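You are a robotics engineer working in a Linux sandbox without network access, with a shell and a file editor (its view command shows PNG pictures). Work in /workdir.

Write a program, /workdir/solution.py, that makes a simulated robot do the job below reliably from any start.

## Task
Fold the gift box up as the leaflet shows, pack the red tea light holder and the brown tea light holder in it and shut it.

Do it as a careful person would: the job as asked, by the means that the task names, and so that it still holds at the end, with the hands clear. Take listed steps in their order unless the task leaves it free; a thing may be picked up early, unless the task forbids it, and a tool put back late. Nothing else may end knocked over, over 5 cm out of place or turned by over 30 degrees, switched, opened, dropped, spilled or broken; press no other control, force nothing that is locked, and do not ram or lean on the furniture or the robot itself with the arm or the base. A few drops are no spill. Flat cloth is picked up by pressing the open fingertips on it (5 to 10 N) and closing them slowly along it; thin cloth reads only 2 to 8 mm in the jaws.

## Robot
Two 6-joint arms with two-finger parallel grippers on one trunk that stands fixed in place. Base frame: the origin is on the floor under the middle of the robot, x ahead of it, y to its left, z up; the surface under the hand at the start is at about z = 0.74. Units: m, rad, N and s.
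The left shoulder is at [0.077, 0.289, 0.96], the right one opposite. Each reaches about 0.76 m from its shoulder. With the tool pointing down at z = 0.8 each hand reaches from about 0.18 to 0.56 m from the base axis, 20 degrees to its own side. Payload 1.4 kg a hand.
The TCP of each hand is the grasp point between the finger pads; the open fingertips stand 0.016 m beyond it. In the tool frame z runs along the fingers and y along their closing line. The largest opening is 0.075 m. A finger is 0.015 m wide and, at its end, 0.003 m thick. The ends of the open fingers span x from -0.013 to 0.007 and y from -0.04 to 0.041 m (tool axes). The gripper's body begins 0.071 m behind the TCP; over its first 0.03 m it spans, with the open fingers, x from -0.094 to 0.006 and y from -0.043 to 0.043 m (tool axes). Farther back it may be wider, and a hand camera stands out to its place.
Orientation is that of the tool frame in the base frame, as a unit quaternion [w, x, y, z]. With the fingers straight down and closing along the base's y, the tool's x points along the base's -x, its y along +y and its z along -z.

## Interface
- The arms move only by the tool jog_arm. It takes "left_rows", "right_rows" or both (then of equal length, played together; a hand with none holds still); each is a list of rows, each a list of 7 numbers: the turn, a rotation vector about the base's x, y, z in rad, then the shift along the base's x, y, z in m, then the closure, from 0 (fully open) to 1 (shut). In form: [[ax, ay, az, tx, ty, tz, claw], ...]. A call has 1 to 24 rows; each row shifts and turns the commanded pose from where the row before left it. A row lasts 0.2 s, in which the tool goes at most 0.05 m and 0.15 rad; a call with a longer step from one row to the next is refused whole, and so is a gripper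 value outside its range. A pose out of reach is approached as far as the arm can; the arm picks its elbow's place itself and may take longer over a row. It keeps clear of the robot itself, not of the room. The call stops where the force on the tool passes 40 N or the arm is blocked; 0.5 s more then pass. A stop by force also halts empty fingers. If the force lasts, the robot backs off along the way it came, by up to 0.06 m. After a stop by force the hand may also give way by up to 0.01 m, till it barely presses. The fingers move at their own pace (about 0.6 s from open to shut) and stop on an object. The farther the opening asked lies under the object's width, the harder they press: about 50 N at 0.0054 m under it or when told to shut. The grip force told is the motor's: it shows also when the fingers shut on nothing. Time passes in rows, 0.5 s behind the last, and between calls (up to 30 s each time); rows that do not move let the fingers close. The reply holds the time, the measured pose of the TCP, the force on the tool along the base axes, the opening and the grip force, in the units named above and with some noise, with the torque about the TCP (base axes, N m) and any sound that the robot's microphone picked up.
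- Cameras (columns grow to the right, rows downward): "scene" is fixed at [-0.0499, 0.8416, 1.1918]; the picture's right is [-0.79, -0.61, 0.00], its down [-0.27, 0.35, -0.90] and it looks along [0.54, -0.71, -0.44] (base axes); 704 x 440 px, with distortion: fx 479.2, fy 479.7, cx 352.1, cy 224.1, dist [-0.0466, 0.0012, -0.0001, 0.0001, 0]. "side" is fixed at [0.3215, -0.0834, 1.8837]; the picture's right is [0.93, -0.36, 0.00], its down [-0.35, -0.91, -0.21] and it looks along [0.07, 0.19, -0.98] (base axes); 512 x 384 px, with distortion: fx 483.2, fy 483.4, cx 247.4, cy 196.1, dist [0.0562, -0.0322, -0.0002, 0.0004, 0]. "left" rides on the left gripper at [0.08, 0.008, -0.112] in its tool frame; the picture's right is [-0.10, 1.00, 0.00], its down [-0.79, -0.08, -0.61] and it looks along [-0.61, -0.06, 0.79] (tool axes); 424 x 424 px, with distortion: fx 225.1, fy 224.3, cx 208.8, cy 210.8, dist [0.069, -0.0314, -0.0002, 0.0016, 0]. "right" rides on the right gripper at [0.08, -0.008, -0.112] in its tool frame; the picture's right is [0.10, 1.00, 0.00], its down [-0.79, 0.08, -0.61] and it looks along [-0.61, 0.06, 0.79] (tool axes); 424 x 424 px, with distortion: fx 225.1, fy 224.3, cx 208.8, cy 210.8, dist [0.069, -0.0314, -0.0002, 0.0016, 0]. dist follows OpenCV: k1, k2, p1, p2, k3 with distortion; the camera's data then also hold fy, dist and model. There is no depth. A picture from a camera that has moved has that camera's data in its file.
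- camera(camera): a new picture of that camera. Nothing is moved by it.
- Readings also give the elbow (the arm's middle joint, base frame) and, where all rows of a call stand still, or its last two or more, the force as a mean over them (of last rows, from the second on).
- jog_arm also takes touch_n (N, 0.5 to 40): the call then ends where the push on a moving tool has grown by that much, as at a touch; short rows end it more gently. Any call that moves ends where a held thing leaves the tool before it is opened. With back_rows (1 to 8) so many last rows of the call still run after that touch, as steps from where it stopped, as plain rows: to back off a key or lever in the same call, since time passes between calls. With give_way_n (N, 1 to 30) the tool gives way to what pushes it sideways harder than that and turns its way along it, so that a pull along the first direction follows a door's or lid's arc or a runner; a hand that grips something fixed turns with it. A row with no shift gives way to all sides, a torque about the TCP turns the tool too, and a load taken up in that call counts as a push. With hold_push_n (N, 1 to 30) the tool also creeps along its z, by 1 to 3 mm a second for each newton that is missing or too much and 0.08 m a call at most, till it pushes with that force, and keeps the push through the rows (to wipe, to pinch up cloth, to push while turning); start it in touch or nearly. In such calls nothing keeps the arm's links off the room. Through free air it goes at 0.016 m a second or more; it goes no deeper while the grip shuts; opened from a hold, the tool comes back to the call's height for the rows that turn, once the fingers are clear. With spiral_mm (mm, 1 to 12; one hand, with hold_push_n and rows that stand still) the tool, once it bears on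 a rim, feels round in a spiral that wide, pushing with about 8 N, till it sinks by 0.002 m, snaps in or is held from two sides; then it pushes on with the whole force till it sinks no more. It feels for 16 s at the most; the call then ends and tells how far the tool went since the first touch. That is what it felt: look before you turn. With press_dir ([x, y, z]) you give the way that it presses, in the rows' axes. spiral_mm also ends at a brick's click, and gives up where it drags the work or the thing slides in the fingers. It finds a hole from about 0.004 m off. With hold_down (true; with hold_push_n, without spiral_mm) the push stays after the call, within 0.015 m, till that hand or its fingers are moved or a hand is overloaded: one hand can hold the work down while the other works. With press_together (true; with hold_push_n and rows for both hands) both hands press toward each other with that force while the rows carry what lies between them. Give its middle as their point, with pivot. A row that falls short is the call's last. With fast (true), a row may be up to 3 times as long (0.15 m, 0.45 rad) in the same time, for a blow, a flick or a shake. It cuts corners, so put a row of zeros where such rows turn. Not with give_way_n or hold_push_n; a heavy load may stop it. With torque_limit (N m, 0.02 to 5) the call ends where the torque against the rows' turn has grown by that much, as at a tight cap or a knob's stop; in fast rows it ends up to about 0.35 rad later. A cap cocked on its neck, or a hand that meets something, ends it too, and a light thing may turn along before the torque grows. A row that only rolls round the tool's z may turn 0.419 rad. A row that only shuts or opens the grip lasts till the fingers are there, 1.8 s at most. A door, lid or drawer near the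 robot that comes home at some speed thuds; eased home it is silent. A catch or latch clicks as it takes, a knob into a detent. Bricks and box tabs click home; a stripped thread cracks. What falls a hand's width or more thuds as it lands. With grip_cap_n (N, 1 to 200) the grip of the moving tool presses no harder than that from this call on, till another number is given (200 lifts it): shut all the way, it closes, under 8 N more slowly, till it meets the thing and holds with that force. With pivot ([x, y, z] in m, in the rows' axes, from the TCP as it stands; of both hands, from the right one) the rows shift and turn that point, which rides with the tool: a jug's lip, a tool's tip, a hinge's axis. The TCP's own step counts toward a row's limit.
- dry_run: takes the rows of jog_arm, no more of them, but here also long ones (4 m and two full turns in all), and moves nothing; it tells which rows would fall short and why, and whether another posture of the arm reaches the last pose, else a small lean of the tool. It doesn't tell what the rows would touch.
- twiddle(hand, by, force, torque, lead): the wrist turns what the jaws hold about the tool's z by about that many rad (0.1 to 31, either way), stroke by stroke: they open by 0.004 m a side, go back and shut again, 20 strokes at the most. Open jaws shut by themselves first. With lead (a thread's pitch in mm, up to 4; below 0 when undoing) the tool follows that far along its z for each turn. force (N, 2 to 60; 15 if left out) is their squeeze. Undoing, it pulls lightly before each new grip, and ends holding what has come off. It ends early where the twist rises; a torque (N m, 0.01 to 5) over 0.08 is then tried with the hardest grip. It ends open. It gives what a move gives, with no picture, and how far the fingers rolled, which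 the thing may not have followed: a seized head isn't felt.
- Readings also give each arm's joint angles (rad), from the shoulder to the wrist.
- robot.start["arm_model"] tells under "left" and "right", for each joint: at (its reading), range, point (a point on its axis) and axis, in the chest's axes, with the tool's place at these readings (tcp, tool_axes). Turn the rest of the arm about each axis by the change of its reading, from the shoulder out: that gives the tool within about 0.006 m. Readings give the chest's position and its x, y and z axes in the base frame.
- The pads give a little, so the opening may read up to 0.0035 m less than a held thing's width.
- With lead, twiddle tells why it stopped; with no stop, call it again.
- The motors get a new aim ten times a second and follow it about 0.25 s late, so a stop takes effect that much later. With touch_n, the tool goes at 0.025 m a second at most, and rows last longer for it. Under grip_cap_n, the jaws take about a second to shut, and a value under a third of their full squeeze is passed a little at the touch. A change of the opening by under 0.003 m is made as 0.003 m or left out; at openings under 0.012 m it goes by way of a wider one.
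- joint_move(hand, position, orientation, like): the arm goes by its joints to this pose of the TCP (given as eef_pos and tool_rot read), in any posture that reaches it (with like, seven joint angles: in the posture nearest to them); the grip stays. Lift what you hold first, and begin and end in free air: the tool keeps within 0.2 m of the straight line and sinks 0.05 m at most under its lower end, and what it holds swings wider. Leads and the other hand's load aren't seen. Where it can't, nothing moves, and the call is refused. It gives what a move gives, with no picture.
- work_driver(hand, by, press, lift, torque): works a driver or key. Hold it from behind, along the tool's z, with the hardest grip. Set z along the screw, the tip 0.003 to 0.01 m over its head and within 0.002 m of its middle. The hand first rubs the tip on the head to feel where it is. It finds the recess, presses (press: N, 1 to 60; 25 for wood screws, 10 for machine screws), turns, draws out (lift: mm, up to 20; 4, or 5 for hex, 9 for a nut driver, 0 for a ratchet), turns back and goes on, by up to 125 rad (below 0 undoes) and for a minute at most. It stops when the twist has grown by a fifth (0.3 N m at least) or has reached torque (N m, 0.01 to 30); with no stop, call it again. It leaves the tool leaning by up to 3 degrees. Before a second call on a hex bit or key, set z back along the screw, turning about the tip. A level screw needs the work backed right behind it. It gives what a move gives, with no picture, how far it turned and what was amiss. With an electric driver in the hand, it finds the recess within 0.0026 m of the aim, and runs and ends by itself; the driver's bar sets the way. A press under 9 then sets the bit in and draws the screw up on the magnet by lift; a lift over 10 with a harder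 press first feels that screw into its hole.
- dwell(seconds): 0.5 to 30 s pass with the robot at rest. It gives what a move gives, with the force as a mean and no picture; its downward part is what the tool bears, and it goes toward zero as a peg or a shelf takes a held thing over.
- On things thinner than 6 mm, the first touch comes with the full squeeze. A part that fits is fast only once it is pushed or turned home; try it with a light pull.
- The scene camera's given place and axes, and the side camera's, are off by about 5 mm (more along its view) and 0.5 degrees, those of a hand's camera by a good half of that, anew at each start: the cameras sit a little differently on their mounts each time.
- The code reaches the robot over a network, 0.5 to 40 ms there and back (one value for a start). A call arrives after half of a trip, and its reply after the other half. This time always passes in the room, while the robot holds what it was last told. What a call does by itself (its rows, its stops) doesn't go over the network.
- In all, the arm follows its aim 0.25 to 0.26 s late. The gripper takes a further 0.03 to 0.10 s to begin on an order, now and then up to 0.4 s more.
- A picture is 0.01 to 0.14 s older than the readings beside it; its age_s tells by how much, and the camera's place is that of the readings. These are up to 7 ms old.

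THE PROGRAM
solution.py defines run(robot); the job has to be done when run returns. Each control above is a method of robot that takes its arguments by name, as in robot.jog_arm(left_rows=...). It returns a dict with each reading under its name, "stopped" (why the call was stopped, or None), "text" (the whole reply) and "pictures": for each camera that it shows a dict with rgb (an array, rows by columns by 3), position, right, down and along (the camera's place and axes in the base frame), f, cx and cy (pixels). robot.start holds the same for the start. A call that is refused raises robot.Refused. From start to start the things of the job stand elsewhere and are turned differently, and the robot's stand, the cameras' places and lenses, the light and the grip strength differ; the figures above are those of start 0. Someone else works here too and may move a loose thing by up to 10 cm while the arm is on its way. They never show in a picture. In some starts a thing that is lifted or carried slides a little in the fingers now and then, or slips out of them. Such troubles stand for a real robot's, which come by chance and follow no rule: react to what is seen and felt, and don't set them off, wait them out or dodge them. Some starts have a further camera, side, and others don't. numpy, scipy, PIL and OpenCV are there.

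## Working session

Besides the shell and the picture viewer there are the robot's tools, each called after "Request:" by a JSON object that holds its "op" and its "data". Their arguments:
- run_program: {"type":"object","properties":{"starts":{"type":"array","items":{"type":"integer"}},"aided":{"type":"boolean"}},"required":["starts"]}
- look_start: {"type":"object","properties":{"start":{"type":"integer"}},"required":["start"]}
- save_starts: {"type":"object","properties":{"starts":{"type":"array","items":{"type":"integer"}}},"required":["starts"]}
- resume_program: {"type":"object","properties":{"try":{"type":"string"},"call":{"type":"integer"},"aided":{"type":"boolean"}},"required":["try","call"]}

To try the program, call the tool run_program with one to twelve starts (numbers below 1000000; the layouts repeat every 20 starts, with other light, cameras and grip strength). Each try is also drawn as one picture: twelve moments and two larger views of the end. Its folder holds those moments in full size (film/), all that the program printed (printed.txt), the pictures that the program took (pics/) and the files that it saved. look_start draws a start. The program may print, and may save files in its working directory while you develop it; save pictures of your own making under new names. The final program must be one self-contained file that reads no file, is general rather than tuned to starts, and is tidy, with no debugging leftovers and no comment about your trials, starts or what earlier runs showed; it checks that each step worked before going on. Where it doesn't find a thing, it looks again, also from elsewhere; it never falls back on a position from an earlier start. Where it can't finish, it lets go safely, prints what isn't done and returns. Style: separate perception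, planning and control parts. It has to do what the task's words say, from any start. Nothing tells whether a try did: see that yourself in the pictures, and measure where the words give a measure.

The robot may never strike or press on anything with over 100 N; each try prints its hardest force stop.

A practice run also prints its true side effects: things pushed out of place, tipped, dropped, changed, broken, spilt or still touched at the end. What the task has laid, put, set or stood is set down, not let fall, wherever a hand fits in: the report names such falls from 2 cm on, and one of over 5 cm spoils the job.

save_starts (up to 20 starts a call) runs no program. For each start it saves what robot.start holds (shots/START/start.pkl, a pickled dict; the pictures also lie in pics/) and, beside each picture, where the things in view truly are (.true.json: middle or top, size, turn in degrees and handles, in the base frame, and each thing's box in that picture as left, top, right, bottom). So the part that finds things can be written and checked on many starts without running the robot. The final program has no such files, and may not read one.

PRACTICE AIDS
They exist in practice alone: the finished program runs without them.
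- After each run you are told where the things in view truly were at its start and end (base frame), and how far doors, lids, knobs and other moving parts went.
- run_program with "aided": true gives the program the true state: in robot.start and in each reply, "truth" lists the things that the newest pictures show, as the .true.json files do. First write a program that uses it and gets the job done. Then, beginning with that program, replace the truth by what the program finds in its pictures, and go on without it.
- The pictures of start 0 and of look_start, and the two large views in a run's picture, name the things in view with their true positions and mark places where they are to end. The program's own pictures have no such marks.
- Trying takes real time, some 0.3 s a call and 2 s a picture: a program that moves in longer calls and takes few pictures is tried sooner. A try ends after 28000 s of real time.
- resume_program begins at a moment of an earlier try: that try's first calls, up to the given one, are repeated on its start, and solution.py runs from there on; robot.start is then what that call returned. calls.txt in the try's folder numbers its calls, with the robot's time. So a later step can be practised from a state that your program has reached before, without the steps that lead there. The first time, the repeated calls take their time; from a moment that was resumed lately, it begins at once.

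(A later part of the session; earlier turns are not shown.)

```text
truly, at the start (base frame, m): gift box middle [0.389, 0.175, 0.741], turned 4.0 degrees; tea light holder middle [0.292, -0.126, 0.749], turned 93.0 degrees; gift box inside top [0.389, 0.177, 0.743], turned 4.0 degrees; tea light holder middle [0.441, -0.125, 0.749], turned 115.0 degrees; gift box left side middle [0.279, 0.168, 0.741], turned to 0.0 degrees (shut 90.0, open 0.0); gift box left back ear middle [0.272, 0.273, 0.741], turned to 0.0 degrees (shut 90.0, open 0.0); gift box back wall middle [0.382, 0.281, 0.741], turned to -0.0 degrees (shut 90.0, open 0.0); mill collar middle [0.355, -0.338, 0.748], turned -90.0 degrees; gift box left front ear middle [0.286, 0.06, 0.741], turned to -0.0 degrees (shut 90.0, open 0.0); gift box left lid wing middle [0.274, 0.377, 0.741], turned to 0.0 degrees (shut 90.0, open 0.0); gift box front wall middle [0.397, 0.07, 0.741], turned to -0.0 degrees (shut 90.0, open 0.0); gift box lid middle [0.375, 0.381, 0.741], turned to 0.0 degrees (shut 90.0, open 0.0); gift box right side middle [0.5, 0.183, 0.741], turned to 0.0 degrees (shut 90.0, open 0.0); gift box right back ear middle [0.492, 0.288, 0.741], turned to 0.0 degrees (shut 90.0, open 0.0); gift box wall top middle [0.399, 0.042, 0.741], turned to -0.0 degrees (shut 90.0, open 0.0); maple band middle [0.325, -0.243, 0.746], turned -90.0 degrees
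truly, at the end (base frame, m): gift box middle [0.43, 0.067, 0.741], turned 0.0 degrees; tea light holder middle [0.389, 0.075, 0.752], turned 19.0 degrees; gift box inside top [0.43, 0.069, 0.743], turned 0.0 degrees; tea light holder middle [0.459, 0.077, 0.752], turned 175.0 degrees; gift box lid middle [0.43, 0.072, 0.786], turned to 92.5 degrees (shut 90.0, open 0.0); gift box left lid wing middle [0.349, 0.069, 0.768], turned to 94.1 degrees (shut 90.0, open 0.0); gift box wall top middle [0.431, -0.011, 0.79], turned to 89.9 degrees (shut 90.0, open 0.0); gift box left side middle [0.343, 0.067, 0.766], turned to 89.5 degrees (shut 90.0, open 0.0); gift box left back ear middle [0.37, 0.145, 0.766], turned to 89.6 degrees (shut 90.0, open 0.0); gift box back wall middle [0.429, 0.149, 0.766], turned to 89.9 degrees (shut 90.0, open 0.0); gift box inner wall middle [0.431, -0.007, 0.766], turned to 89.3 degrees (shut 90.0, open 0.0); gift box lid flap middle [0.431, -0.004, 0.763], turned to 87.6 degrees (shut 90.0, open 0.0); gift box left front ear middle [0.373, -0.012, 0.766], turned to 89.6 degrees (shut 90.0, open 0.0); gift box front wall middle [0.431, -0.014, 0.766], turned to 89.4 degrees (shut 90.0, open 0.0); gift box right lid wing middle [0.51, 0.071, 0.768], turned to 97.2 degrees (shut 90.0, open 0.0); gift box right side middle [0.517, 0.068, 0.766], turned to 90.0 degrees (shut 90.0, open 0.0)
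truly, parts that move: gift box left side turns from 90 (shut) to 0 (open) degrees: 0 at the start, 0 to 146 on the way, 89.5 at the end; gift box left back ear turns from 90 (shut) to 0 (open) degrees: 0 at the start, -27.7 to 138.9 on the way, 89.6 at the end; gift box back wall turns from 90 (shut) to 0 (open) degrees: -0 at the start, -0.6 to 90.5 on the way, 89.9 at the end; gift box left front ear turns from 90 (shut) to 0 (open) degrees: -0 at the start, -27.8 to 138.6 on the way, 89.6 at the end; gift box left lid wing turns from 90 (shut) to 0 (open) degrees: 0 at the start, 0 to 159.1 on the way, 94.1 at the end; gift box front wall turns from 90 (shut) to 0 (open) degrees: -0 at the start, -0.1 to 90.7 on the way, 89.4 at the end; gift box lid turns from 90 (shut) to 0 (open) degrees: 0 at the start, -0.3 to 92.5 on the way, 92.5 at the end; gift box right side turns from 90 (shut) to 0 (open) degrees: 0 at the start, 0 to 150.1 on the way, 90 at the end

start 73: the program ran to its end; ended at 2625 s after 1022 calls; force stops 3, the hardest at 40 N; side effects: none; picture: runs/099_start73/film.png
truly, at the start (base frame, m): gift box middle [0.236, 0.131, 0.741], turned 2.0 degrees; tea light holder middle [0.283, -0.149, 0.749], turned -130.0 degrees; gift box inside top [0.236, 0.132, 0.743], turned 2.0 degrees; tea light holder middle [0.451, -0.105, 0.749], turned -72.0 degrees; gift box leaflet middle [0.532, 0.202, 0.887], turned -90.0 degrees; gift box right back ear middle [0.342, 0.24, 0.741], turned to 0.0 degrees (shut 90.0, open 0.0); gift box right side middle [0.346, 0.135, 0.741], turned to 0.0 degrees (shut 90.0, open 0.0); gift box right lid wing middle [0.328, 0.344, 0.741], turned to 0.0 degrees (shut 90.0, open 0.0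); gift box back wall middle [0.232, 0.236, 0.741], turned to -0.0 degrees (shut 90.0, open 0.0); gift box right front ear middle [0.35, 0.027, 0.741], turned to -0.0 degrees (shut 90.0, open 0.0); mill head middle [0.335, -0.243, 0.759], turned -90.0 degrees; gift box lid middle [0.228, 0.337, 0.741], turned to 0.0 degrees (shut 90.0, open 0.0); gift box inner wall middle [0.242, -0.029, 0.741], turned to 0.0 degrees (shut 90.0, open 0.0); maple band middle [0.225, -0.243, 0.746], turned -90.0 degrees; gift box wall top middle [0.241, -0.002, 0.741], turned to -0.0 degrees (shut 90.0, open 0.0); gift box front wall middle [0.24, 0.025, 0.741], turned to -0.0 degrees (shut 90.0, open 0.0)
truly, at the end (base frame, m): gift box middle [0.356, 0.056, 0.741], turned -1.0 degrees; tea light holder middle [0.315, 0.056, 0.752], turned 155.0 degrees; gift box inside top [0.356, 0.057, 0.743], turned -1.0 degrees; tea light holder middle [0.385, 0.059, 0.752], turned -59.0 degrees; gift box lid middle [0.356, 0.063, 0.789], turned to 93.2 degrees (shut 90.0, open 0.0); gift box left lid wing middle [0.275, 0.061, 0.77], turned to 92.9 degrees (shut 90.0, open 0.0); gift box left side middle [0.269, 0.057, 0.766], turned to 89.6 degrees (shut 90.0, open 0.0); gift box wall top middle [0.354, -0.023, 0.789], turned to 93.4 degrees (shut 90.0, open 0.0); gift box left front ear middle [0.297, -0.022, 0.766], turned to 89.6 degrees (shut 90.0, open 0.0); gift box left back ear middle [0.298, 0.135, 0.766], turned to 89.4 degrees (shut 90.0, open 0.0); gift box lid flap middle [0.355, -0.015, 0.768], turned to 86.4 degrees (shut 90.0, open 0.0); gift box inner wall middle [0.354, -0.019, 0.765], turned to 85.8 degrees (shut 90.0, open 0.0); gift box front wall middle [0.354, -0.026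, 0.766], turned to 89.4 degrees (shut 90.0, open 0.0); gift box back wall middle [0.357, 0.138, 0.766], turned to 87.4 degrees (shut 90.0, open 0.0); gift box right lid wing middle [0.435, 0.058, 0.77], turned to 98.1 degrees (shut 90.0, open 0.0); gift box right front ear middle [0.412, -0.024, 0.766], turned to 89.6 degrees (shut 90.0, open 0.0)
truly, parts that move: gift box right back ear turns from 90 (shut) to 0 (open) degrees: 0 at the start, -27.9 to 139.5 on the way, 89.4 at the end; gift box right side turns from 90 (shut) to 0 (open) degrees: 0 at the start, 0 to 146.4 on the way, 89.6 at the end; gift box right lid wing turns from 90 (shut) to 0 (open) degrees: 0 at the start, 0 to 164.2 on the way, 98.1 at the end; gift box back wall turns from 90 (shut) to 0 (open) degrees: -0 at the start, -1.4 to 90.5 on the way, 87.4 at the end; gift box right front ear turns from 90 (shut) to 0 (open) degrees: -0 at the start, -27.9 to 138.9 on the way, 89.6 at the end; gift box lid turns from 90 (shut) to 0 (open) degrees: 0 at the start, -0.3 to 93.2 on the way, 93.2 at the end; gift box inner wall turns from 90 (shut) to 0 (open) degrees: 0 at the start, -0.1 to 109.3 on the way, 85.8 at the end; gift box wall top turns from 90 (shut) to 0 (open) degrees: -0 at the start, -0.1 to 108.2 on the way, 93.4 at the end

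start 79: the program ran to its end; ended at 2513 s after 945 calls; force stops 0; side effects: none; picture: runs/099_start79/film.png
truly, at the start (base frame, m): gift box middle [0.346, 0.027, 0.741], turned 5.0 degrees; tea light holder middle [0.383, -0.224, 0.749], turned 58.0 degrees; gift box inside top [0.346, 0.028, 0.743], turned 5.0 degrees; tea light holder middle [0.497, -0.266, 0.749], turned 178.0 degrees; gift box left side middle [0.236, 0.018, 0.741], turned to 0.0 degrees (shut 90.0, open 0.0); gift box left front ear middle [0.245, -0.089, 0.741], turned to -0.0 degrees (shut 90.0, open 0.0); gift box left back ear middle [0.228, 0.122, 0.741], turned to 0.0 degrees (shut 90.0, open 0.0); gift box front wall middle [0.355, -0.079, 0.741], turned to -0.0 degrees (shut 90.0, open 0.0); gift box back wall middle [0.338, 0.132, 0.741], turned to -0.0 degrees (shut 90.0, open 0.0); gift box wall top middle [0.357, -0.106, 0.741], turned to -0.0 degrees (shut 90.0, open 0.0); gift box inner wall middle [0.359, -0.133, 0.741], turned to 0.0 degrees (shut 90.0, open 0.0); gift box right side middle [0.456, 0.036, 0.741], turned to 0.0 degrees (shut 90.0, open 0.0); maple band middle [0.275, -0.343, 0.746], turned -90.0 degrees; mill head middle [0.385, -0.343, 0.759], turned -90.0 degrees; gift box right front ear middle [0.465, -0.072, 0.741], turned to -0.0 degrees (shut 90.0, open 0.0); gift box left lid wing middle [0.229, 0.227, 0.741], turned to 0.0 degrees (shut 90.0, open 0.0)
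truly, at the end (base frame, m): gift box middle [0.323, -0.02, 0.741], turned -10.0 degrees; tea light holder middle [0.282, -0.011, 0.752], turned 105.0 degrees; gift box inside top [0.323, -0.019, 0.743], turned -10.0 degrees; tea light holder middle [0.357, -0.024, 0.752], turned -92.0 degrees; gift box lid middle [0.324, -0.015, 0.786], turned to 92.4 degrees (shut 90.0, open 0.0); gift box wall top middle [0.308, -0.097, 0.79], turned to 88.7 degrees (shut 90.0, open 0.0); gift box left lid wing middle [0.244, -0.003, 0.768], turned to 95.5 degrees (shut 90.0, open 0.0); gift box left side middle [0.237, -0.004, 0.766], turned to 89.4 degrees (shut 90.0, open 0.0); gift box back wall middle [0.338, 0.06, 0.766], turned to 90.0 degrees (shut 90.0, open 0.0); gift box left back ear middle [0.278, 0.068, 0.766], turned to 89.6 degrees (shut 90.0, open 0.0); gift box inner wall middle [0.309, -0.094, 0.766], turned to 90.4 degrees (shut 90.0, open 0.0); gift box lid flap middle [0.31, -0.09, 0.763], turned to 87.8 degrees (shut 90.0, open 0.0); gift box front wall middle [0.308, -0.101, 0.766], turned to 89.4 degrees (shut 90.0, open 0.0); gift box left front ear middle [0.252, -0.087, 0.766], turned to 89.6 degrees (shut 90.0, open 0.0); gift box right lid wing middle [0.403, -0.032, 0.768], turned to 94.2 degrees (shut 90.0, open 0.0); gift box right side middle [0.408, -0.036, 0.766], turned to 89.4 degrees (shut 90.0, open 0.0)
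truly, parts that move: gift box left side turns from 90 (shut) to 0 (open) degrees: 0 at the start, 0 to 142.6 on the way, 89.4 at the end; gift box left front ear turns from 90 (shut) to 0 (open) degrees: -0 at the start, -18.3 to 139.8 on the way, 89.6 at the end; gift box left back ear turns from 90 (shut) to 0 (open) degrees: 0 at the start, -18.3 to 139.1 on the way, 89.6 at the end; gift box front wall turns from 90 (shut) to 0 (open) degrees: -0 at the start, -0.1 to 91.2 on the way, 89.4 at the end; gift box back wall turns from 90 (shut) to 0 (open) degrees: -0 at the start, -0.9 to 90.5 on the way, 90 at the end; gift box wall top turns from 90 (shut) to 0 (open) degrees: -0 at the start, -0.1 to 106.8 on the way, 88.7 at the end; gift box inner wall turns from 90 (shut) to 0 (open) degrees: 0 at the start, 0 to 109.4 on the way, 90.4 at the end; gift box right side turns from 90 (shut) to 0 (open) degrees: 0 at the start, 0 to 148.7 on the way, 89.4 at the end

start 80: the program ran to its end; ended at 1957 s after 752 calls; force stops 2, the hardest at 40 N; side effects: none; picture: runs/099_start80/film.png
truly, at the start (base frame, m): gift box middle [0.386, 0.145, 0.741], turned 23.0 degrees; tea light holder middle [0.436, -0.12, 0.749], turned 142.0 degrees; gift box inside top [0.385, 0.146, 0.743], turned 23.0 degrees; tea light holder middle [0.593, -0.068, 0.749], turned -109.0 degrees; gift box back wall middle [0.344, 0.242, 0.741], turned to -0.0 degrees (shut 90.0, open 0.0); gift box left side middle [0.284, 0.101, 0.741], turned to 0.0 degrees (shut 90.0, open 0.0); gift box left back ear middle [0.243, 0.198, 0.741], turned to 0.0 degrees (shut 90.0, open 0.0); gift box right side middle [0.487, 0.189, 0.741], turned to 0.0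 degrees (shut 90.0, open 0.0); gift box front wall middle [0.427, 0.048, 0.741], turned to -0.0 degrees (shut 90.0, open 0.0); gift box right back ear middle [0.446, 0.285, 0.741], turned to 0.0 degrees (shut 90.0, open 0.0); mill foot middle [0.505, -0.458, 0.827], turned -90.0 degrees; mill collar middle [0.355, -0.338, 0.748], turned -90.0 degrees; gift box wall top middle [0.438, 0.023, 0.741], turned to -0.0 degrees (shut 90.0, open 0.0); gift box left front ear middle [0.326, 0.003, 0.741], turned to -0.0 degrees (shut 90.0, open 0.0); gift box lid middle [0.304, 0.334, 0.741], turned to -0.0 degrees (shut 90.0, open 0.0); gift box right front ear middle [0.53, 0.09, 0.741], turned to -0.0 degrees (shut 90.0, open 0.0)
truly, at the end (base frame, m): gift box middle [0.379, 0.064, 0.741], turned 0.0 degrees; tea light holder middle [0.337, 0.07, 0.752], turned 67.0 degrees; gift box inside top [0.379, 0.065, 0.743], turned 0.0 degrees; tea light holder middle [0.422, 0.067, 0.752], turned -139.0 degrees; gift box wall top middle [0.379, -0.015, 0.79], turned to 87.7 degrees (shut 90.0, open 0.0); gift box lid middle [0.379, 0.069, 0.788], turned to 91.1 degrees (shut 90.0, open 0.0); gift box lid flap middle [0.379, -0.008, 0.767], turned to 89.1 degrees (shut 90.0, open 0.0); gift box inner wall middle [0.379, -0.011, 0.766], turned to 91.5 degrees (shut 90.0, open 0.0); gift box front wall middle [0.379, -0.018, 0.766], turned to 89.4 degrees (shut 90.0, open 0.0); gift box right front ear middle [0.436, -0.014, 0.766], turned to 89.6 degrees (shut 90.0, open 0.0); gift box left front ear middle [0.321, -0.015, 0.766], turned to 89.6 degrees (shut 90.0, open 0.0); gift box right lid wing middle [0.459, 0.066, 0.77], turned to 95.9 degrees (shut 90.0, open 0.0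); gift box right side middle [0.465, 0.064, 0.766], turned to 89.3 degrees (shut 90.0, open 0.0); gift box left lid wing middle [0.297, 0.066, 0.769], turned to 92.5 degrees (shut 90.0, open 0.0); gift box left side middle [0.292, 0.064, 0.766], turned to 89.3 degrees (shut 90.0, open 0.0); gift box back wall middle [0.378, 0.145, 0.766], turned to 90.0 degrees (shut 90.0, open 0.0)
truly, parts that move: gift box back wall turns from 90 (shut) to 0 (open) degrees: -0 at the start, -1.2 to 90.5 on the way, 90 at the end; gift box left side turns from 90 (shut) to 0 (open) degrees: 0 at the start, 0 to 143.4 on the way, 89.3 at the end; gift box left back ear turns from 90 (shut) to 0 (open) degrees: 0 at the start, -20.6 to 138.8 on the way, 89.6 at the end; gift box right side turns from 90 (shut) to 0 (open) degrees: 0 at the start, 0 to 149.9 on the way, 89.3 at the end; gift box front wall turns from 90 (shut) to 0 (open) degrees: -0 at the start, -0.1 to 90.7 on the way, 89.4 at the end; gift box right back ear turns from 90 (shut) to 0 (open) degrees: 0 at the start, -42.1 to 139.5 on the way, 89.6 at the end; gift box wall top turns from 90 (shut) to 0 (open) degrees: -0 at the start, -0 to 111.4 on the way, 87.7 at the end; gift box left front ear turns from 90 (shut) to 0 (open) degrees: -0 at the start, -20.6 to 138.9 on the way, 89.6 at the end

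start 83: the program ran to its end; ended at 1957 s after 737 calls; force stops 0; side effects: none; picture: runs/099_start83/film.png
truly, at the start (base frame, m): gift box middle [0.308, -0.083, 0.741], turned -3.0 degrees; tea light holder middle [0.494, -0.187, 0.749], turned -13.0 degrees; gift box inside top [0.308, -0.081, 0.743], turned -3.0 degrees; tea light holder middle [0.284, -0.315, 0.749], turned 104.0 degrees; mill head middle [0.385, -0.393, 0.759], turned -90.0 degrees; gift box back wall middle [0.314, 0.023, 0.741], turned to -0.0 degrees (shut 90.0, open 0.0); maple band middle [0.275, -0.393, 0.746], turned -90.0 degrees; gift box left back ear middle [0.204, 0.029, 0.741], turned to 0.0 degrees (shut 90.0, open 0.0); gift box left side middle [0.197, -0.076, 0.741], turned to 0.0 degrees (shut 90.0, open 0.0); mill collar middle [0.305, -0.488, 0.748], turned -90.0 degrees; gift box inner wall middle [0.298, -0.242, 0.741], turned to 0.0 degrees (shut 90.0, open 0.0); mill knob middle [0.405, -0.488, 0.75], turned -90.0 degrees; gift box lid middle [0.32, 0.123, 0.741], turned to 0.0 degrees (shut 90.0, open 0.0); gift box right back ear middle [0.424, 0.016, 0.741], turned to 0.0 degrees (shut 90.0, open 0.0); gift box wall top middle [0.3, -0.215, 0.741], turned to -0.0 degrees (shut 90.0, open 0.0); gift box right side middle [0.418, -0.089, 0.741], turned to 0.0 degrees (shut 90.0, open 0.0)
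truly, at the end (base frame, m): gift box middle [0.389, -0.022, 0.741], turned -3.0 degrees; tea light holder middle [0.347, -0.017, 0.752], turned 46.0 degrees; gift box inside top [0.389, -0.02, 0.743], turned -3.0 degrees; tea light holder middle [0.42, -0.02, 0.752], turned -152.0 degrees; gift box lid middle [0.389, -0.015, 0.788], turned to 93.5 degrees (shut 90.0, open 0.0); gift box wall top middle [0.384, -0.1, 0.789], turned to 94.3 degrees (shut 90.0, open 0.0); gift box lid flap middle [0.384, -0.092, 0.767], turned to 86.1 degrees (shut 90.0, open 0.0); gift box inner wall middle [0.384, -0.096, 0.765], turned to 84.9 degrees (shut 90.0, open 0.0); gift box front wall middle [0.384, -0.104, 0.766], turned to 89.4 degrees (shut 90.0, open 0.0); gift box right lid wing middle [0.469, -0.022, 0.77], turned to 94.8 degrees (shut 90.0, open 0.0); gift box right front ear middle [0.441, -0.104, 0.766], turned to 89.6 degrees (shut 90.0, open 0.0); gift box right side middle [0.475, -0.027, 0.766], turned to 89.7 degrees (shut 90.0, open 0.0); gift box left front ear middle [0.327, -0.097, 0.766], turned to 89.6 degrees (shut 90.0, open 0.0); gift box left lid wing middle [0.308, -0.013, 0.77], turned to 93.6 degrees (shut 90.0, open 0.0); pyramid post middle [0.34, 0.502, 0.8], turned -90.0 degrees; gift box left side middle [0.302, -0.017, 0.766], turned to 89.7 degrees (shut 90.0, open 0.0)
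truly, parts that move: gift box back wall turns from 90 (shut) to 0 (open) degrees: -0 at the start, -0.4 to 90.5 on the way, 87.5 at the end; gift box left back ear turns from 90 (shut) to 0 (open) degrees: 0 at the start, -24.3 to 139.2 on the way, 89.4 at the end; gift box left side turns from 90 (shut) to 0 (open) degrees: 0 at the start, 0 to 144.8 on the way, 89.7 at the end; gift box inner wall turns from 90 (shut) to 0 (open) degrees: 0 at the start, -0.1 to 110.2 on the way, 84.9 at the end; gift box lid turns from 90 (shut) to 0 (open) degrees: 0 at the start, -0.3 to 93.5 on the way, 93.5 at the end; gift box right back ear turns from 90 (shut) to 0 (open) degrees: 0 at the start, -37 to 139.1 on the way, 89.4 at the end; gift box wall top turns from 90 (shut) to 0 (open) degrees: -0 at the start, -0.1 to 105.2 on the way, 94.3 at the end; gift box right side turns from 90 (shut) to 0 (open) degrees: 0 at the start, 0 to 148.1 on the way, 89.7 at the end

start 88: the program ran to its end; ended at 2396 s after 918 calls; force stops 1, the hardest at 40 N; side effects: none; picture: runs/099_start88/film.png
truly, at the start (base frame, m): gift box middle [0.25, 0.188, 0.741], turned -7.0 degrees; tea light holder middle [0.288, -0.094, 0.749], turned 89.0 degrees; gift box inside top [0.25, 0.19, 0.743], turned -7.0 degrees; tea light holder middle [0.373, 0.003, 0.749], turned 103.0 degrees; pepper mill leaflet middle [0.533, -0.408, 0.887], turned -90.0 degrees; gift box leaflet middle [0.531, 0.255, 0.887], turned -91.0 degrees; mill foot middle [0.405, -0.408, 0.827], turned -90.0 degrees; gift box right back ear middle [0.372, 0.279, 0.741], turned to 0.0 degrees (shut 90.0, open 0.0); gift box right lid wing middle [0.375, 0.384, 0.741], turned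 to 0.0 degrees (shut 90.0, open 0.0); gift box back wall middle [0.262, 0.293, 0.741], turned to -0.0 degrees (shut 90.0, open 0.0); gift box right side middle [0.359, 0.175, 0.741], turned to 0.0 degrees (shut 90.0, open 0.0); mill knob middle [0.355, -0.288, 0.75], turned -90.0 degrees; gift box lid middle [0.274, 0.393, 0.741], turned to 0.0 degrees (shut 90.0, open 0.0); mill barrel middle [0.39, -0.613, 0.775], turned -90.0 degrees; mill collar middle [0.255, -0.288, 0.748], turned -90.0 degrees; gift box lid flap middle [0.286, 0.488, 0.741], turned to 0.0 degrees (shut 90.0, open 0.0)
truly, at the end (base frame, m): gift box middle [0.362, 0.057, 0.741], turned -1.0 degrees; tea light holder middle [0.321, 0.057, 0.752], turned 119.0 degrees; gift box inside top [0.362, 0.059, 0.743], turned -1.0 degrees; tea light holder middle [0.405, 0.057, 0.752], turned 73.0 degrees; gift box lid middle [0.362, 0.064, 0.788], turned to 93.2 degrees (shut 90.0, open 0.0); gift box wall top middle [0.36, -0.022, 0.789], turned to 91.5 degrees (shut 90.0, open 0.0); gift box lid flap middle [0.36, -0.013, 0.768], turned to 86.5 degrees (shut 90.0, open 0.0); gift box inner wall middle [0.36, -0.018, 0.766], turned to 87.6 degrees (shut 90.0, open 0.0); gift box right lid wing middle [0.442, 0.059, 0.77], turned to 94.3 degrees (shut 90.0, open 0.0); gift box front wall middle [0.36, -0.025, 0.766], turned to 89.4 degrees (shut 90.0, open 0.0); gift box right side middle [0.448, 0.055, 0.766], turned to 89.4 degrees (shut 90.0, open 0.0); gift box left lid wing middle [0.281, 0.063, 0.77], turned to 92.9 degrees (shut 90.0, open 0.0); gift box right front ear middle [0.417, -0.023, 0.766], turned to 89.6 degrees (shut 90.0, open 0.0); gift box back wall middle [0.363, 0.139,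 0.766], turned to 87.7 degrees (shut 90.0, open 0.0); gift box left side middle [0.275, 0.059, 0.766], turned to 89.4 degrees (shut 90.0, open 0.0); gift box left front ear middle [0.302, -0.02, 0.766], turned to 89.6 degrees (shut 90.0, open 0.0)
truly, parts that move: gift box right back ear turns from 90 (shut) to 0 (open) degrees: 0 at the start, -25 to 138.9 on the way, 89.4 at the end; gift box right lid wing turns from 90 (shut) to 0 (open) degrees: 0 at the start, 0 to 161.5 on the way, 94.3 at the end; gift box back wall turns from 90 (shut) to 0 (open) degrees: -0 at the start, -0.6 to 90.5 on the way, 87.7 at the end; gift box right side turns from 90 (shut) to 0 (open) degrees: 0 at the start, 0 to 146.6 on the way, 89.4 at the end; gift box lid turns from 90 (shut) to 0 (open) degrees: 0 at the start, -0.3 to 93.2 on the way, 93.2 at the end; gift box lid flap turns from 90 (shut) to 0 (open) degrees: 0 at the start, 0 to 113.7 on the way, 86.5 at the end; gift box left back ear turns from 90 (shut) to 0 (open) degrees: 0 at the start, -26.7 to 139.6 on the way, 89.4 at the end; gift box right front ear turns from 90 (shut) to 0 (open) degrees: -0 at the start, -24.6 to 139.1 on the way, 89.6 at the end

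start 93: the program ran to its end; ended at 2549 s after 981 calls; force stops 0; side effects: none; picture: runs/099_start93/film.png
truly, at the start (base frame, m): gift box middle [0.236, 0.131, 0.741], turned 2.0 degrees; tea light holder middle [0.283, -0.149, 0.749], turned -130.0 degrees; gift box inside top [0.236, 0.132, 0.743], turned 2.0 degrees; tea light holder middle [0.451, -0.105, 0.749], turned -72.0 degrees; gift box leaflet middle [0.533, 0.202, 0.887], turned -90.0 degrees; gift box right side middle [0.346, 0.135, 0.741], turned to 0.0 degrees (shut 90.0, open 0.0); mill foot middle [0.405, -0.458, 0.827], turned -90.0 degrees; gift box right back ear middle [0.342, 0.24, 0.741], turned to 0.0 degrees (shut 90.0, open 0.0); pepper mill leaflet middle [0.533, -0.458, 0.887], turned -90.0 degrees; mill barrel middle [0.39, -0.663, 0.775], turned -90.0 degrees; gift box back wall middle [0.232, 0.236, 0.741], turned to -0.0 degrees (shut 90.0, open 0.0); gift box right front ear middle [0.35, 0.027, 0.741], turned to -0.0 degrees (shut 90.0, open 0.0); gift box right lid wing middle [0.329, 0.343, 0.741], turned to 0.0 degrees (shut 90.0, open 0.0); mill knob middle [0.355, -0.338, 0.75], turned -90.0 degrees; mill collar middle [0.255, -0.338, 0.748], turned -90.0 degrees; gift box front wall middle [0.24, 0.025, 0.741], turned to -0.0 degrees (shut 90.0, open 0.0)
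truly, at the end (base frame, m): gift box middle [0.355, 0.09, 0.741], turned -1.0 degrees; tea light holder middle [0.316, 0.092, 0.752], turned -87.0 degrees; gift box inside top [0.355, 0.092, 0.743], turned -1.0 degrees; tea light holder middle [0.386, 0.093, 0.752], turned -178.0 degrees; gift box lid middle [0.355, 0.097, 0.788], turned to 93.3 degrees (shut 90.0, open 0.0); gift box wall top middle [0.354, 0.012, 0.789], turned to 93.5 degrees (shut 90.0, open 0.0); gift box lid flap middle [0.354, 0.02, 0.768], turned to 86.4 degrees (shut 90.0, open 0.0); gift box right lid wing middle [0.435, 0.094, 0.77], turned to 95.8 degrees (shut 90.0, open 0.0); gift box inner wall middle [0.354, 0.016, 0.765], turned to 85.7 degrees (shut 90.0, open 0.0); gift box front wall middle [0.354, 0.009, 0.766], turned to 89.4 degrees (shut 90.0, open 0.0); gift box left lid wing middle [0.274, 0.096, 0.77], turned to 93.6 degrees (shut 90.0, open 0.0); gift box right side middle [0.441, 0.089, 0.766], turned to 89.6 degrees (shut 90.0, open 0.0); pyramid post middle [0.29, 0.592, 0.8], turned -90.0 degrees; gift box right front ear middle [0.411, 0.011, 0.766], turned to 89.6 degrees (shut 90.0, open 0.0); gift box back wall middle [0.356, 0.173, 0.766], turned to 87.4 degrees (shut 90.0, open 0.0); gift box left side middle [0.268, 0.091, 0.766], turned to 89.6 degrees (shut 90.0, open 0.0)
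truly, parts that move: gift box right side turns from 90 (shut) to 0 (open) degrees: 0 at the start, 0 to 146.9 on the way, 89.6 at the end; gift box right back ear turns from 90 (shut) to 0 (open) degrees: 0 at the start, -27.9 to 139.4 on the way, 89.4 at the end; gift box back wall turns from 90 (shut) to 0 (open) degrees: -0 at the start, -1.1 to 90.5 on the way, 87.4 at the end; gift box right front ear turns from 90 (shut) to 0 (open) degrees: -0 at the start, -27.9 to 139.6 on the way, 89.6 at the end; gift box right lid wing turns from 90 (shut) to 0 (open) degrees: 0 at the start, 0 to 160.5 on the way, 95.8 at the end; gift box front wall turns from 90 (shut) to 0 (open) degrees: -0 at the start, -0.2 to 90.9 on the way, 89.4 at the end; gift box lid turns from 90 (shut) to 0 (open) degrees: 0 at the start, -0.3 to 93.3 on the way, 93.3 at the end; gift box inner wall turns from 90 (shut) to 0 (open) degrees: 0 at the start, 0 to 109.1 on the way, 85.7 at the end

start 94: the program ran to its end; ended at 2296 s after 873 calls; force stops 0; side effects: none; picture: runs/099_start94/film.png
truly, at the start (base frame, m): gift box middle [0.378, 0.092, 0.741], turned -14.0 degrees; tea light holder middle [0.598, -0.157, 0.749], turned -108.0 degrees; gift box inside top [0.378, 0.093, 0.743], turned -14.0 degrees; tea light holder middle [0.385, -0.173, 0.749], turned -91.0 degrees; gift box inner wall middle [0.34, -0.064, 0.741], turned to 0.0 degrees (shut 90.0, open 0.0); gift box wall top middle [0.346, -0.038, 0.741], turned to -0.0 degrees (shut 90.0, open 0.0); gift box left side middle [0.27, 0.118, 0.741], turned to 0.0 degrees (shut 90.0, open 0.0); gift box front wall middle [0.353, -0.011, 0.741], turned to -0.0 degrees (shut 90.0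, open 0.0); gift box left front ear middle [0.245, 0.013, 0.741], turned to -0.0 degrees (shut 90.0, open 0.0); maple band middle [0.325, -0.293, 0.746], turned -90.0 degrees; gift box left back ear middle [0.295, 0.22, 0.741], turned to 0.0 degrees (shut 90.0, open 0.0); gift box right front ear middle [0.46, -0.039, 0.741], turned to -0.0 degrees (shut 90.0, open 0.0); mill head middle [0.435, -0.293, 0.759], turned -90.0 degrees; gift box back wall middle [0.403, 0.195, 0.741], turned to -0.0 degrees (shut 90.0, open 0.0); gift box right side middle [0.485, 0.066, 0.741], turned to 0.0 degrees (shut 90.0, open 0.0); mill collar middle [0.355, -0.388, 0.748], turned -90.0 degrees
truly, at the end (base frame, m): gift box middle [0.375, -0.07, 0.741], turned 8.0 degrees; tea light holder middle [0.341, -0.077, 0.752], turned -100.0 degrees; gift box inside top [0.375, -0.068, 0.743], turned 8.0 degrees; tea light holder middle [0.406, -0.063, 0.752], turned 133.0 degrees; gift box lid middle [0.375, -0.065, 0.786], turned to 92.5 degrees (shut 90.0, open 0.0); gift box left lid wing middle [0.294, -0.078, 0.768], turned to 91.7 degrees (shut 90.0, open 0.0); gift box left back ear middle [0.306, 0.0, 0.766], turned to 89.6 degrees (shut 90.0, open 0.0); gift box back wall middle [0.364, 0.011, 0.766], turned to 89.9 degrees (shut 90.0, open 0.0); gift box left side middle [0.289, -0.082, 0.766], turned to 89.5 degrees (shut 90.0, open 0.0); gift box wall top middle [0.386, -0.148, 0.789], turned to 91.5 degrees (shut 90.0, open 0.0); gift box right back ear middle [0.424, 0.016, 0.766], turned to 89.6 degrees (shut 90.0, open 0.0); gift box inner wall middle [0.385, -0.144, 0.766], turned to 87.7 degrees (shut 90.0, open 0.0); gift box lid flap middle [0.385, -0.141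, 0.763], turned to 87.6 degrees (shut 90.0, open 0.0); gift box right lid wing middle [0.455, -0.056, 0.768], turned to 93.7 degrees (shut 90.0, open 0.0); gift box left front ear middle [0.329, -0.155, 0.766], turned to 89.6 degrees (shut 90.0, open 0.0); gift box front wall middle [0.386, -0.151, 0.766], turned to 89.4 degrees (shut 90.0, open 0.0)
truly, parts that move: gift box inner wall turns from 90 (shut) to 0 (open) degrees: 0 at the start, 0 to 109.3 on the way, 87.7 at the end; gift box wall top turns from 90 (shut) to 0 (open) degrees: -0 at the start, -0 to 101.5 on the way, 91.5 at the end; gift box left side turns from 90 (shut) to 0 (open) degrees: 0 at the start, 0 to 145.1 on the way, 89.5 at the end; gift box front wall turns from 90 (shut) to 0 (open) degrees: -0 at the start, -0.1 to 90.6 on the way, 89.4 at the end; gift box left front ear turns from 90 (shut) to 0 (open) degrees: -0 at the start, -25.1 to 139.6 on the way, 89.6 at the end; gift box left back ear turns from 90 (shut) to 0 (open) degrees: 0 at the start, -25.1 to 138.6 on the way, 89.6 at the end; gift box right front ear turns from 90 (shut) to 0 (open) degrees: -0 at the start, -47.6 to 138.4 on the way, 89.6 at the end; gift box back wall turns from 90 (shut) to 0 (open) degrees: -0 at the start, -0.4 to 90.5 on the way, 89.9 at the end

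start 112: the program ran to its end; ended at 1964 s after 746 calls; force stops 0; side effects: none; picture: runs/099_start112/film.png
truly, at the start (base frame, m): gift box middle [0.321, -0.036, 0.741], turned -5.0 degrees; tea light holder middle [0.281, -0.3, 0.749], turned -21.0 degrees; gift box inside top [0.321, -0.035, 0.743], turned -5.0 degrees; tea light holder middle [0.558, -0.246, 0.749], turned -75.0 degrees; mill head middle [0.385, -0.393, 0.759], turned -90.0 degrees; gift box back wall middle [0.329, 0.069, 0.741], turned to -0.0 degrees (shut 90.0, open 0.0); gift box left back ear middle [0.219, 0.077, 0.741], turned to 0.0 degrees (shut 90.0, open 0.0); gift box left side middle [0.211, -0.028, 0.741], turned to 0.0 degrees (shut 90.0, open 0.0); maple band middle [0.275, -0.393, 0.746], turned -90.0 degrees; gift box inner wall middle [0.308, -0.196, 0.741], turned to 0.0 degrees (shut 90.0, open 0.0); gift box lid middle [0.337, 0.169, 0.741], turned to 0.0 degrees (shut 90.0, open 0.0); gift box left lid wing middle [0.238, 0.18, 0.741], turned to 0.0 degrees (shut 90.0, open 0.0); mill knob middle [0.405, -0.488, 0.75], turned -90.0 degrees; gift box wall top middle [0.31, -0.169, 0.741], turned to -0.0 degrees (shut 90.0, open 0.0); gift box right back ear middle [0.439, 0.06, 0.741], turned to 0.0 degrees (shut 90.0, open 0.0); mill collar middle [0.305, -0.488, 0.748], turned -90.0 degrees
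truly, at the end (base frame, m): gift box middle [0.372, -0.007, 0.741], turned -1.0 degrees; tea light holder middle [0.334, -0.006, 0.752], turned -96.0 degrees; gift box inside top [0.372, -0.005, 0.743], turned -1.0 degrees; tea light holder middle [0.414, -0.004, 0.752], turned -106.0 degrees; gift box lid middle [0.372, 0.0, 0.789], turned to 93.1 degrees (shut 90.0, open 0.0); gift box left lid wing middle [0.29, -0.001, 0.77], turned to 91.6 degrees (shut 90.0, open 0.0); gift box wall top middle [0.371, -0.085, 0.789], turned to 94.3 degrees (shut 90.0, open 0.0); gift box left side middle [0.285, -0.005, 0.766], turned to 89.7 degrees (shut 90.0, open 0.0); gift box left back ear middle [0.313, 0.073, 0.766], turned to 89.4 degrees (shut 90.0, open 0.0); gift box back wall middle [0.373, 0.076, 0.766], turned to 87.4 degrees (shut 90.0, open 0.0); gift box lid flap middle [0.371, -0.077, 0.768], turned to 86.5 degrees (shut 90.0, open 0.0); gift box inner wall middle [0.371, -0.081, 0.765], turned to 84.8 degrees (shut 90.0, open 0.0); gift box left front ear middle [0.313, -0.084, 0.766], turned to 89.6 degrees (shut 90.0, open 0.0); gift box front wall middle [0.371, -0.089, 0.766], turned to 89.4 degrees (shut 90.0, open 0.0); gift box right side middle [0.458, -0.008, 0.766], turned to 89.7 degrees (shut 90.0, open 0.0); gift box right front ear middle [0.428, -0.086, 0.766], turned to 89.6 degrees (shut 90.0, open 0.0)
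truly, parts that move: gift box back wall turns from 90 (shut) to 0 (open) degrees: -0 at the start, -0.7 to 90.5 on the way, 87.4 at the end; gift box left back ear turns from 90 (shut) to 0 (open) degrees: 0 at the start, -30.3 to 139.7 on the way, 89.4 at the end; gift box left side turns from 90 (shut) to 0 (open) degrees: 0 at the start, 0 to 147.2 on the way, 89.7 at the end; gift box inner wall turns from 90 (shut) to 0 (open) degrees: 0 at the start, 0 to 109.6 on the way, 84.8 at the end; gift box lid turns from 90 (shut) to 0 (open) degrees: 0 at the start, -0.3 to 93.1 on the way, 93.1 at the end; gift box left lid wing turns from 90 (shut) to 0 (open) degrees: 0 at the start, 0 to 155.4 on the way, 91.6 at the end; gift box wall top turns from 90 (shut) to 0 (open) degrees: -0 at the start, -0 to 106.3 on the way, 94.3 at the end; gift box right back ear turns from 90 (shut) to 0 (open) degrees: 0 at the start, -36.5 to 139.8 on the way, 89.4 at the end
```

```bash
cd /workdir; ls runs | tail -15; wc -l src/*.py
```

```text
097_start97
097_start99
098_start86
099_start112
099_start61
099_start66
099_start67
099_start71
099_start73
099_start79
099_start80
099_start83
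099_start88
099_start93
099_start94
   224 src/10_geometry.py
   124 src/20_box.py
   548 src/30_tracker.py
   112 src/40_scene.py
   751 src/50_planning.py
   235 src/60_control.py
   709 src/70_job.py
  2703 total
```

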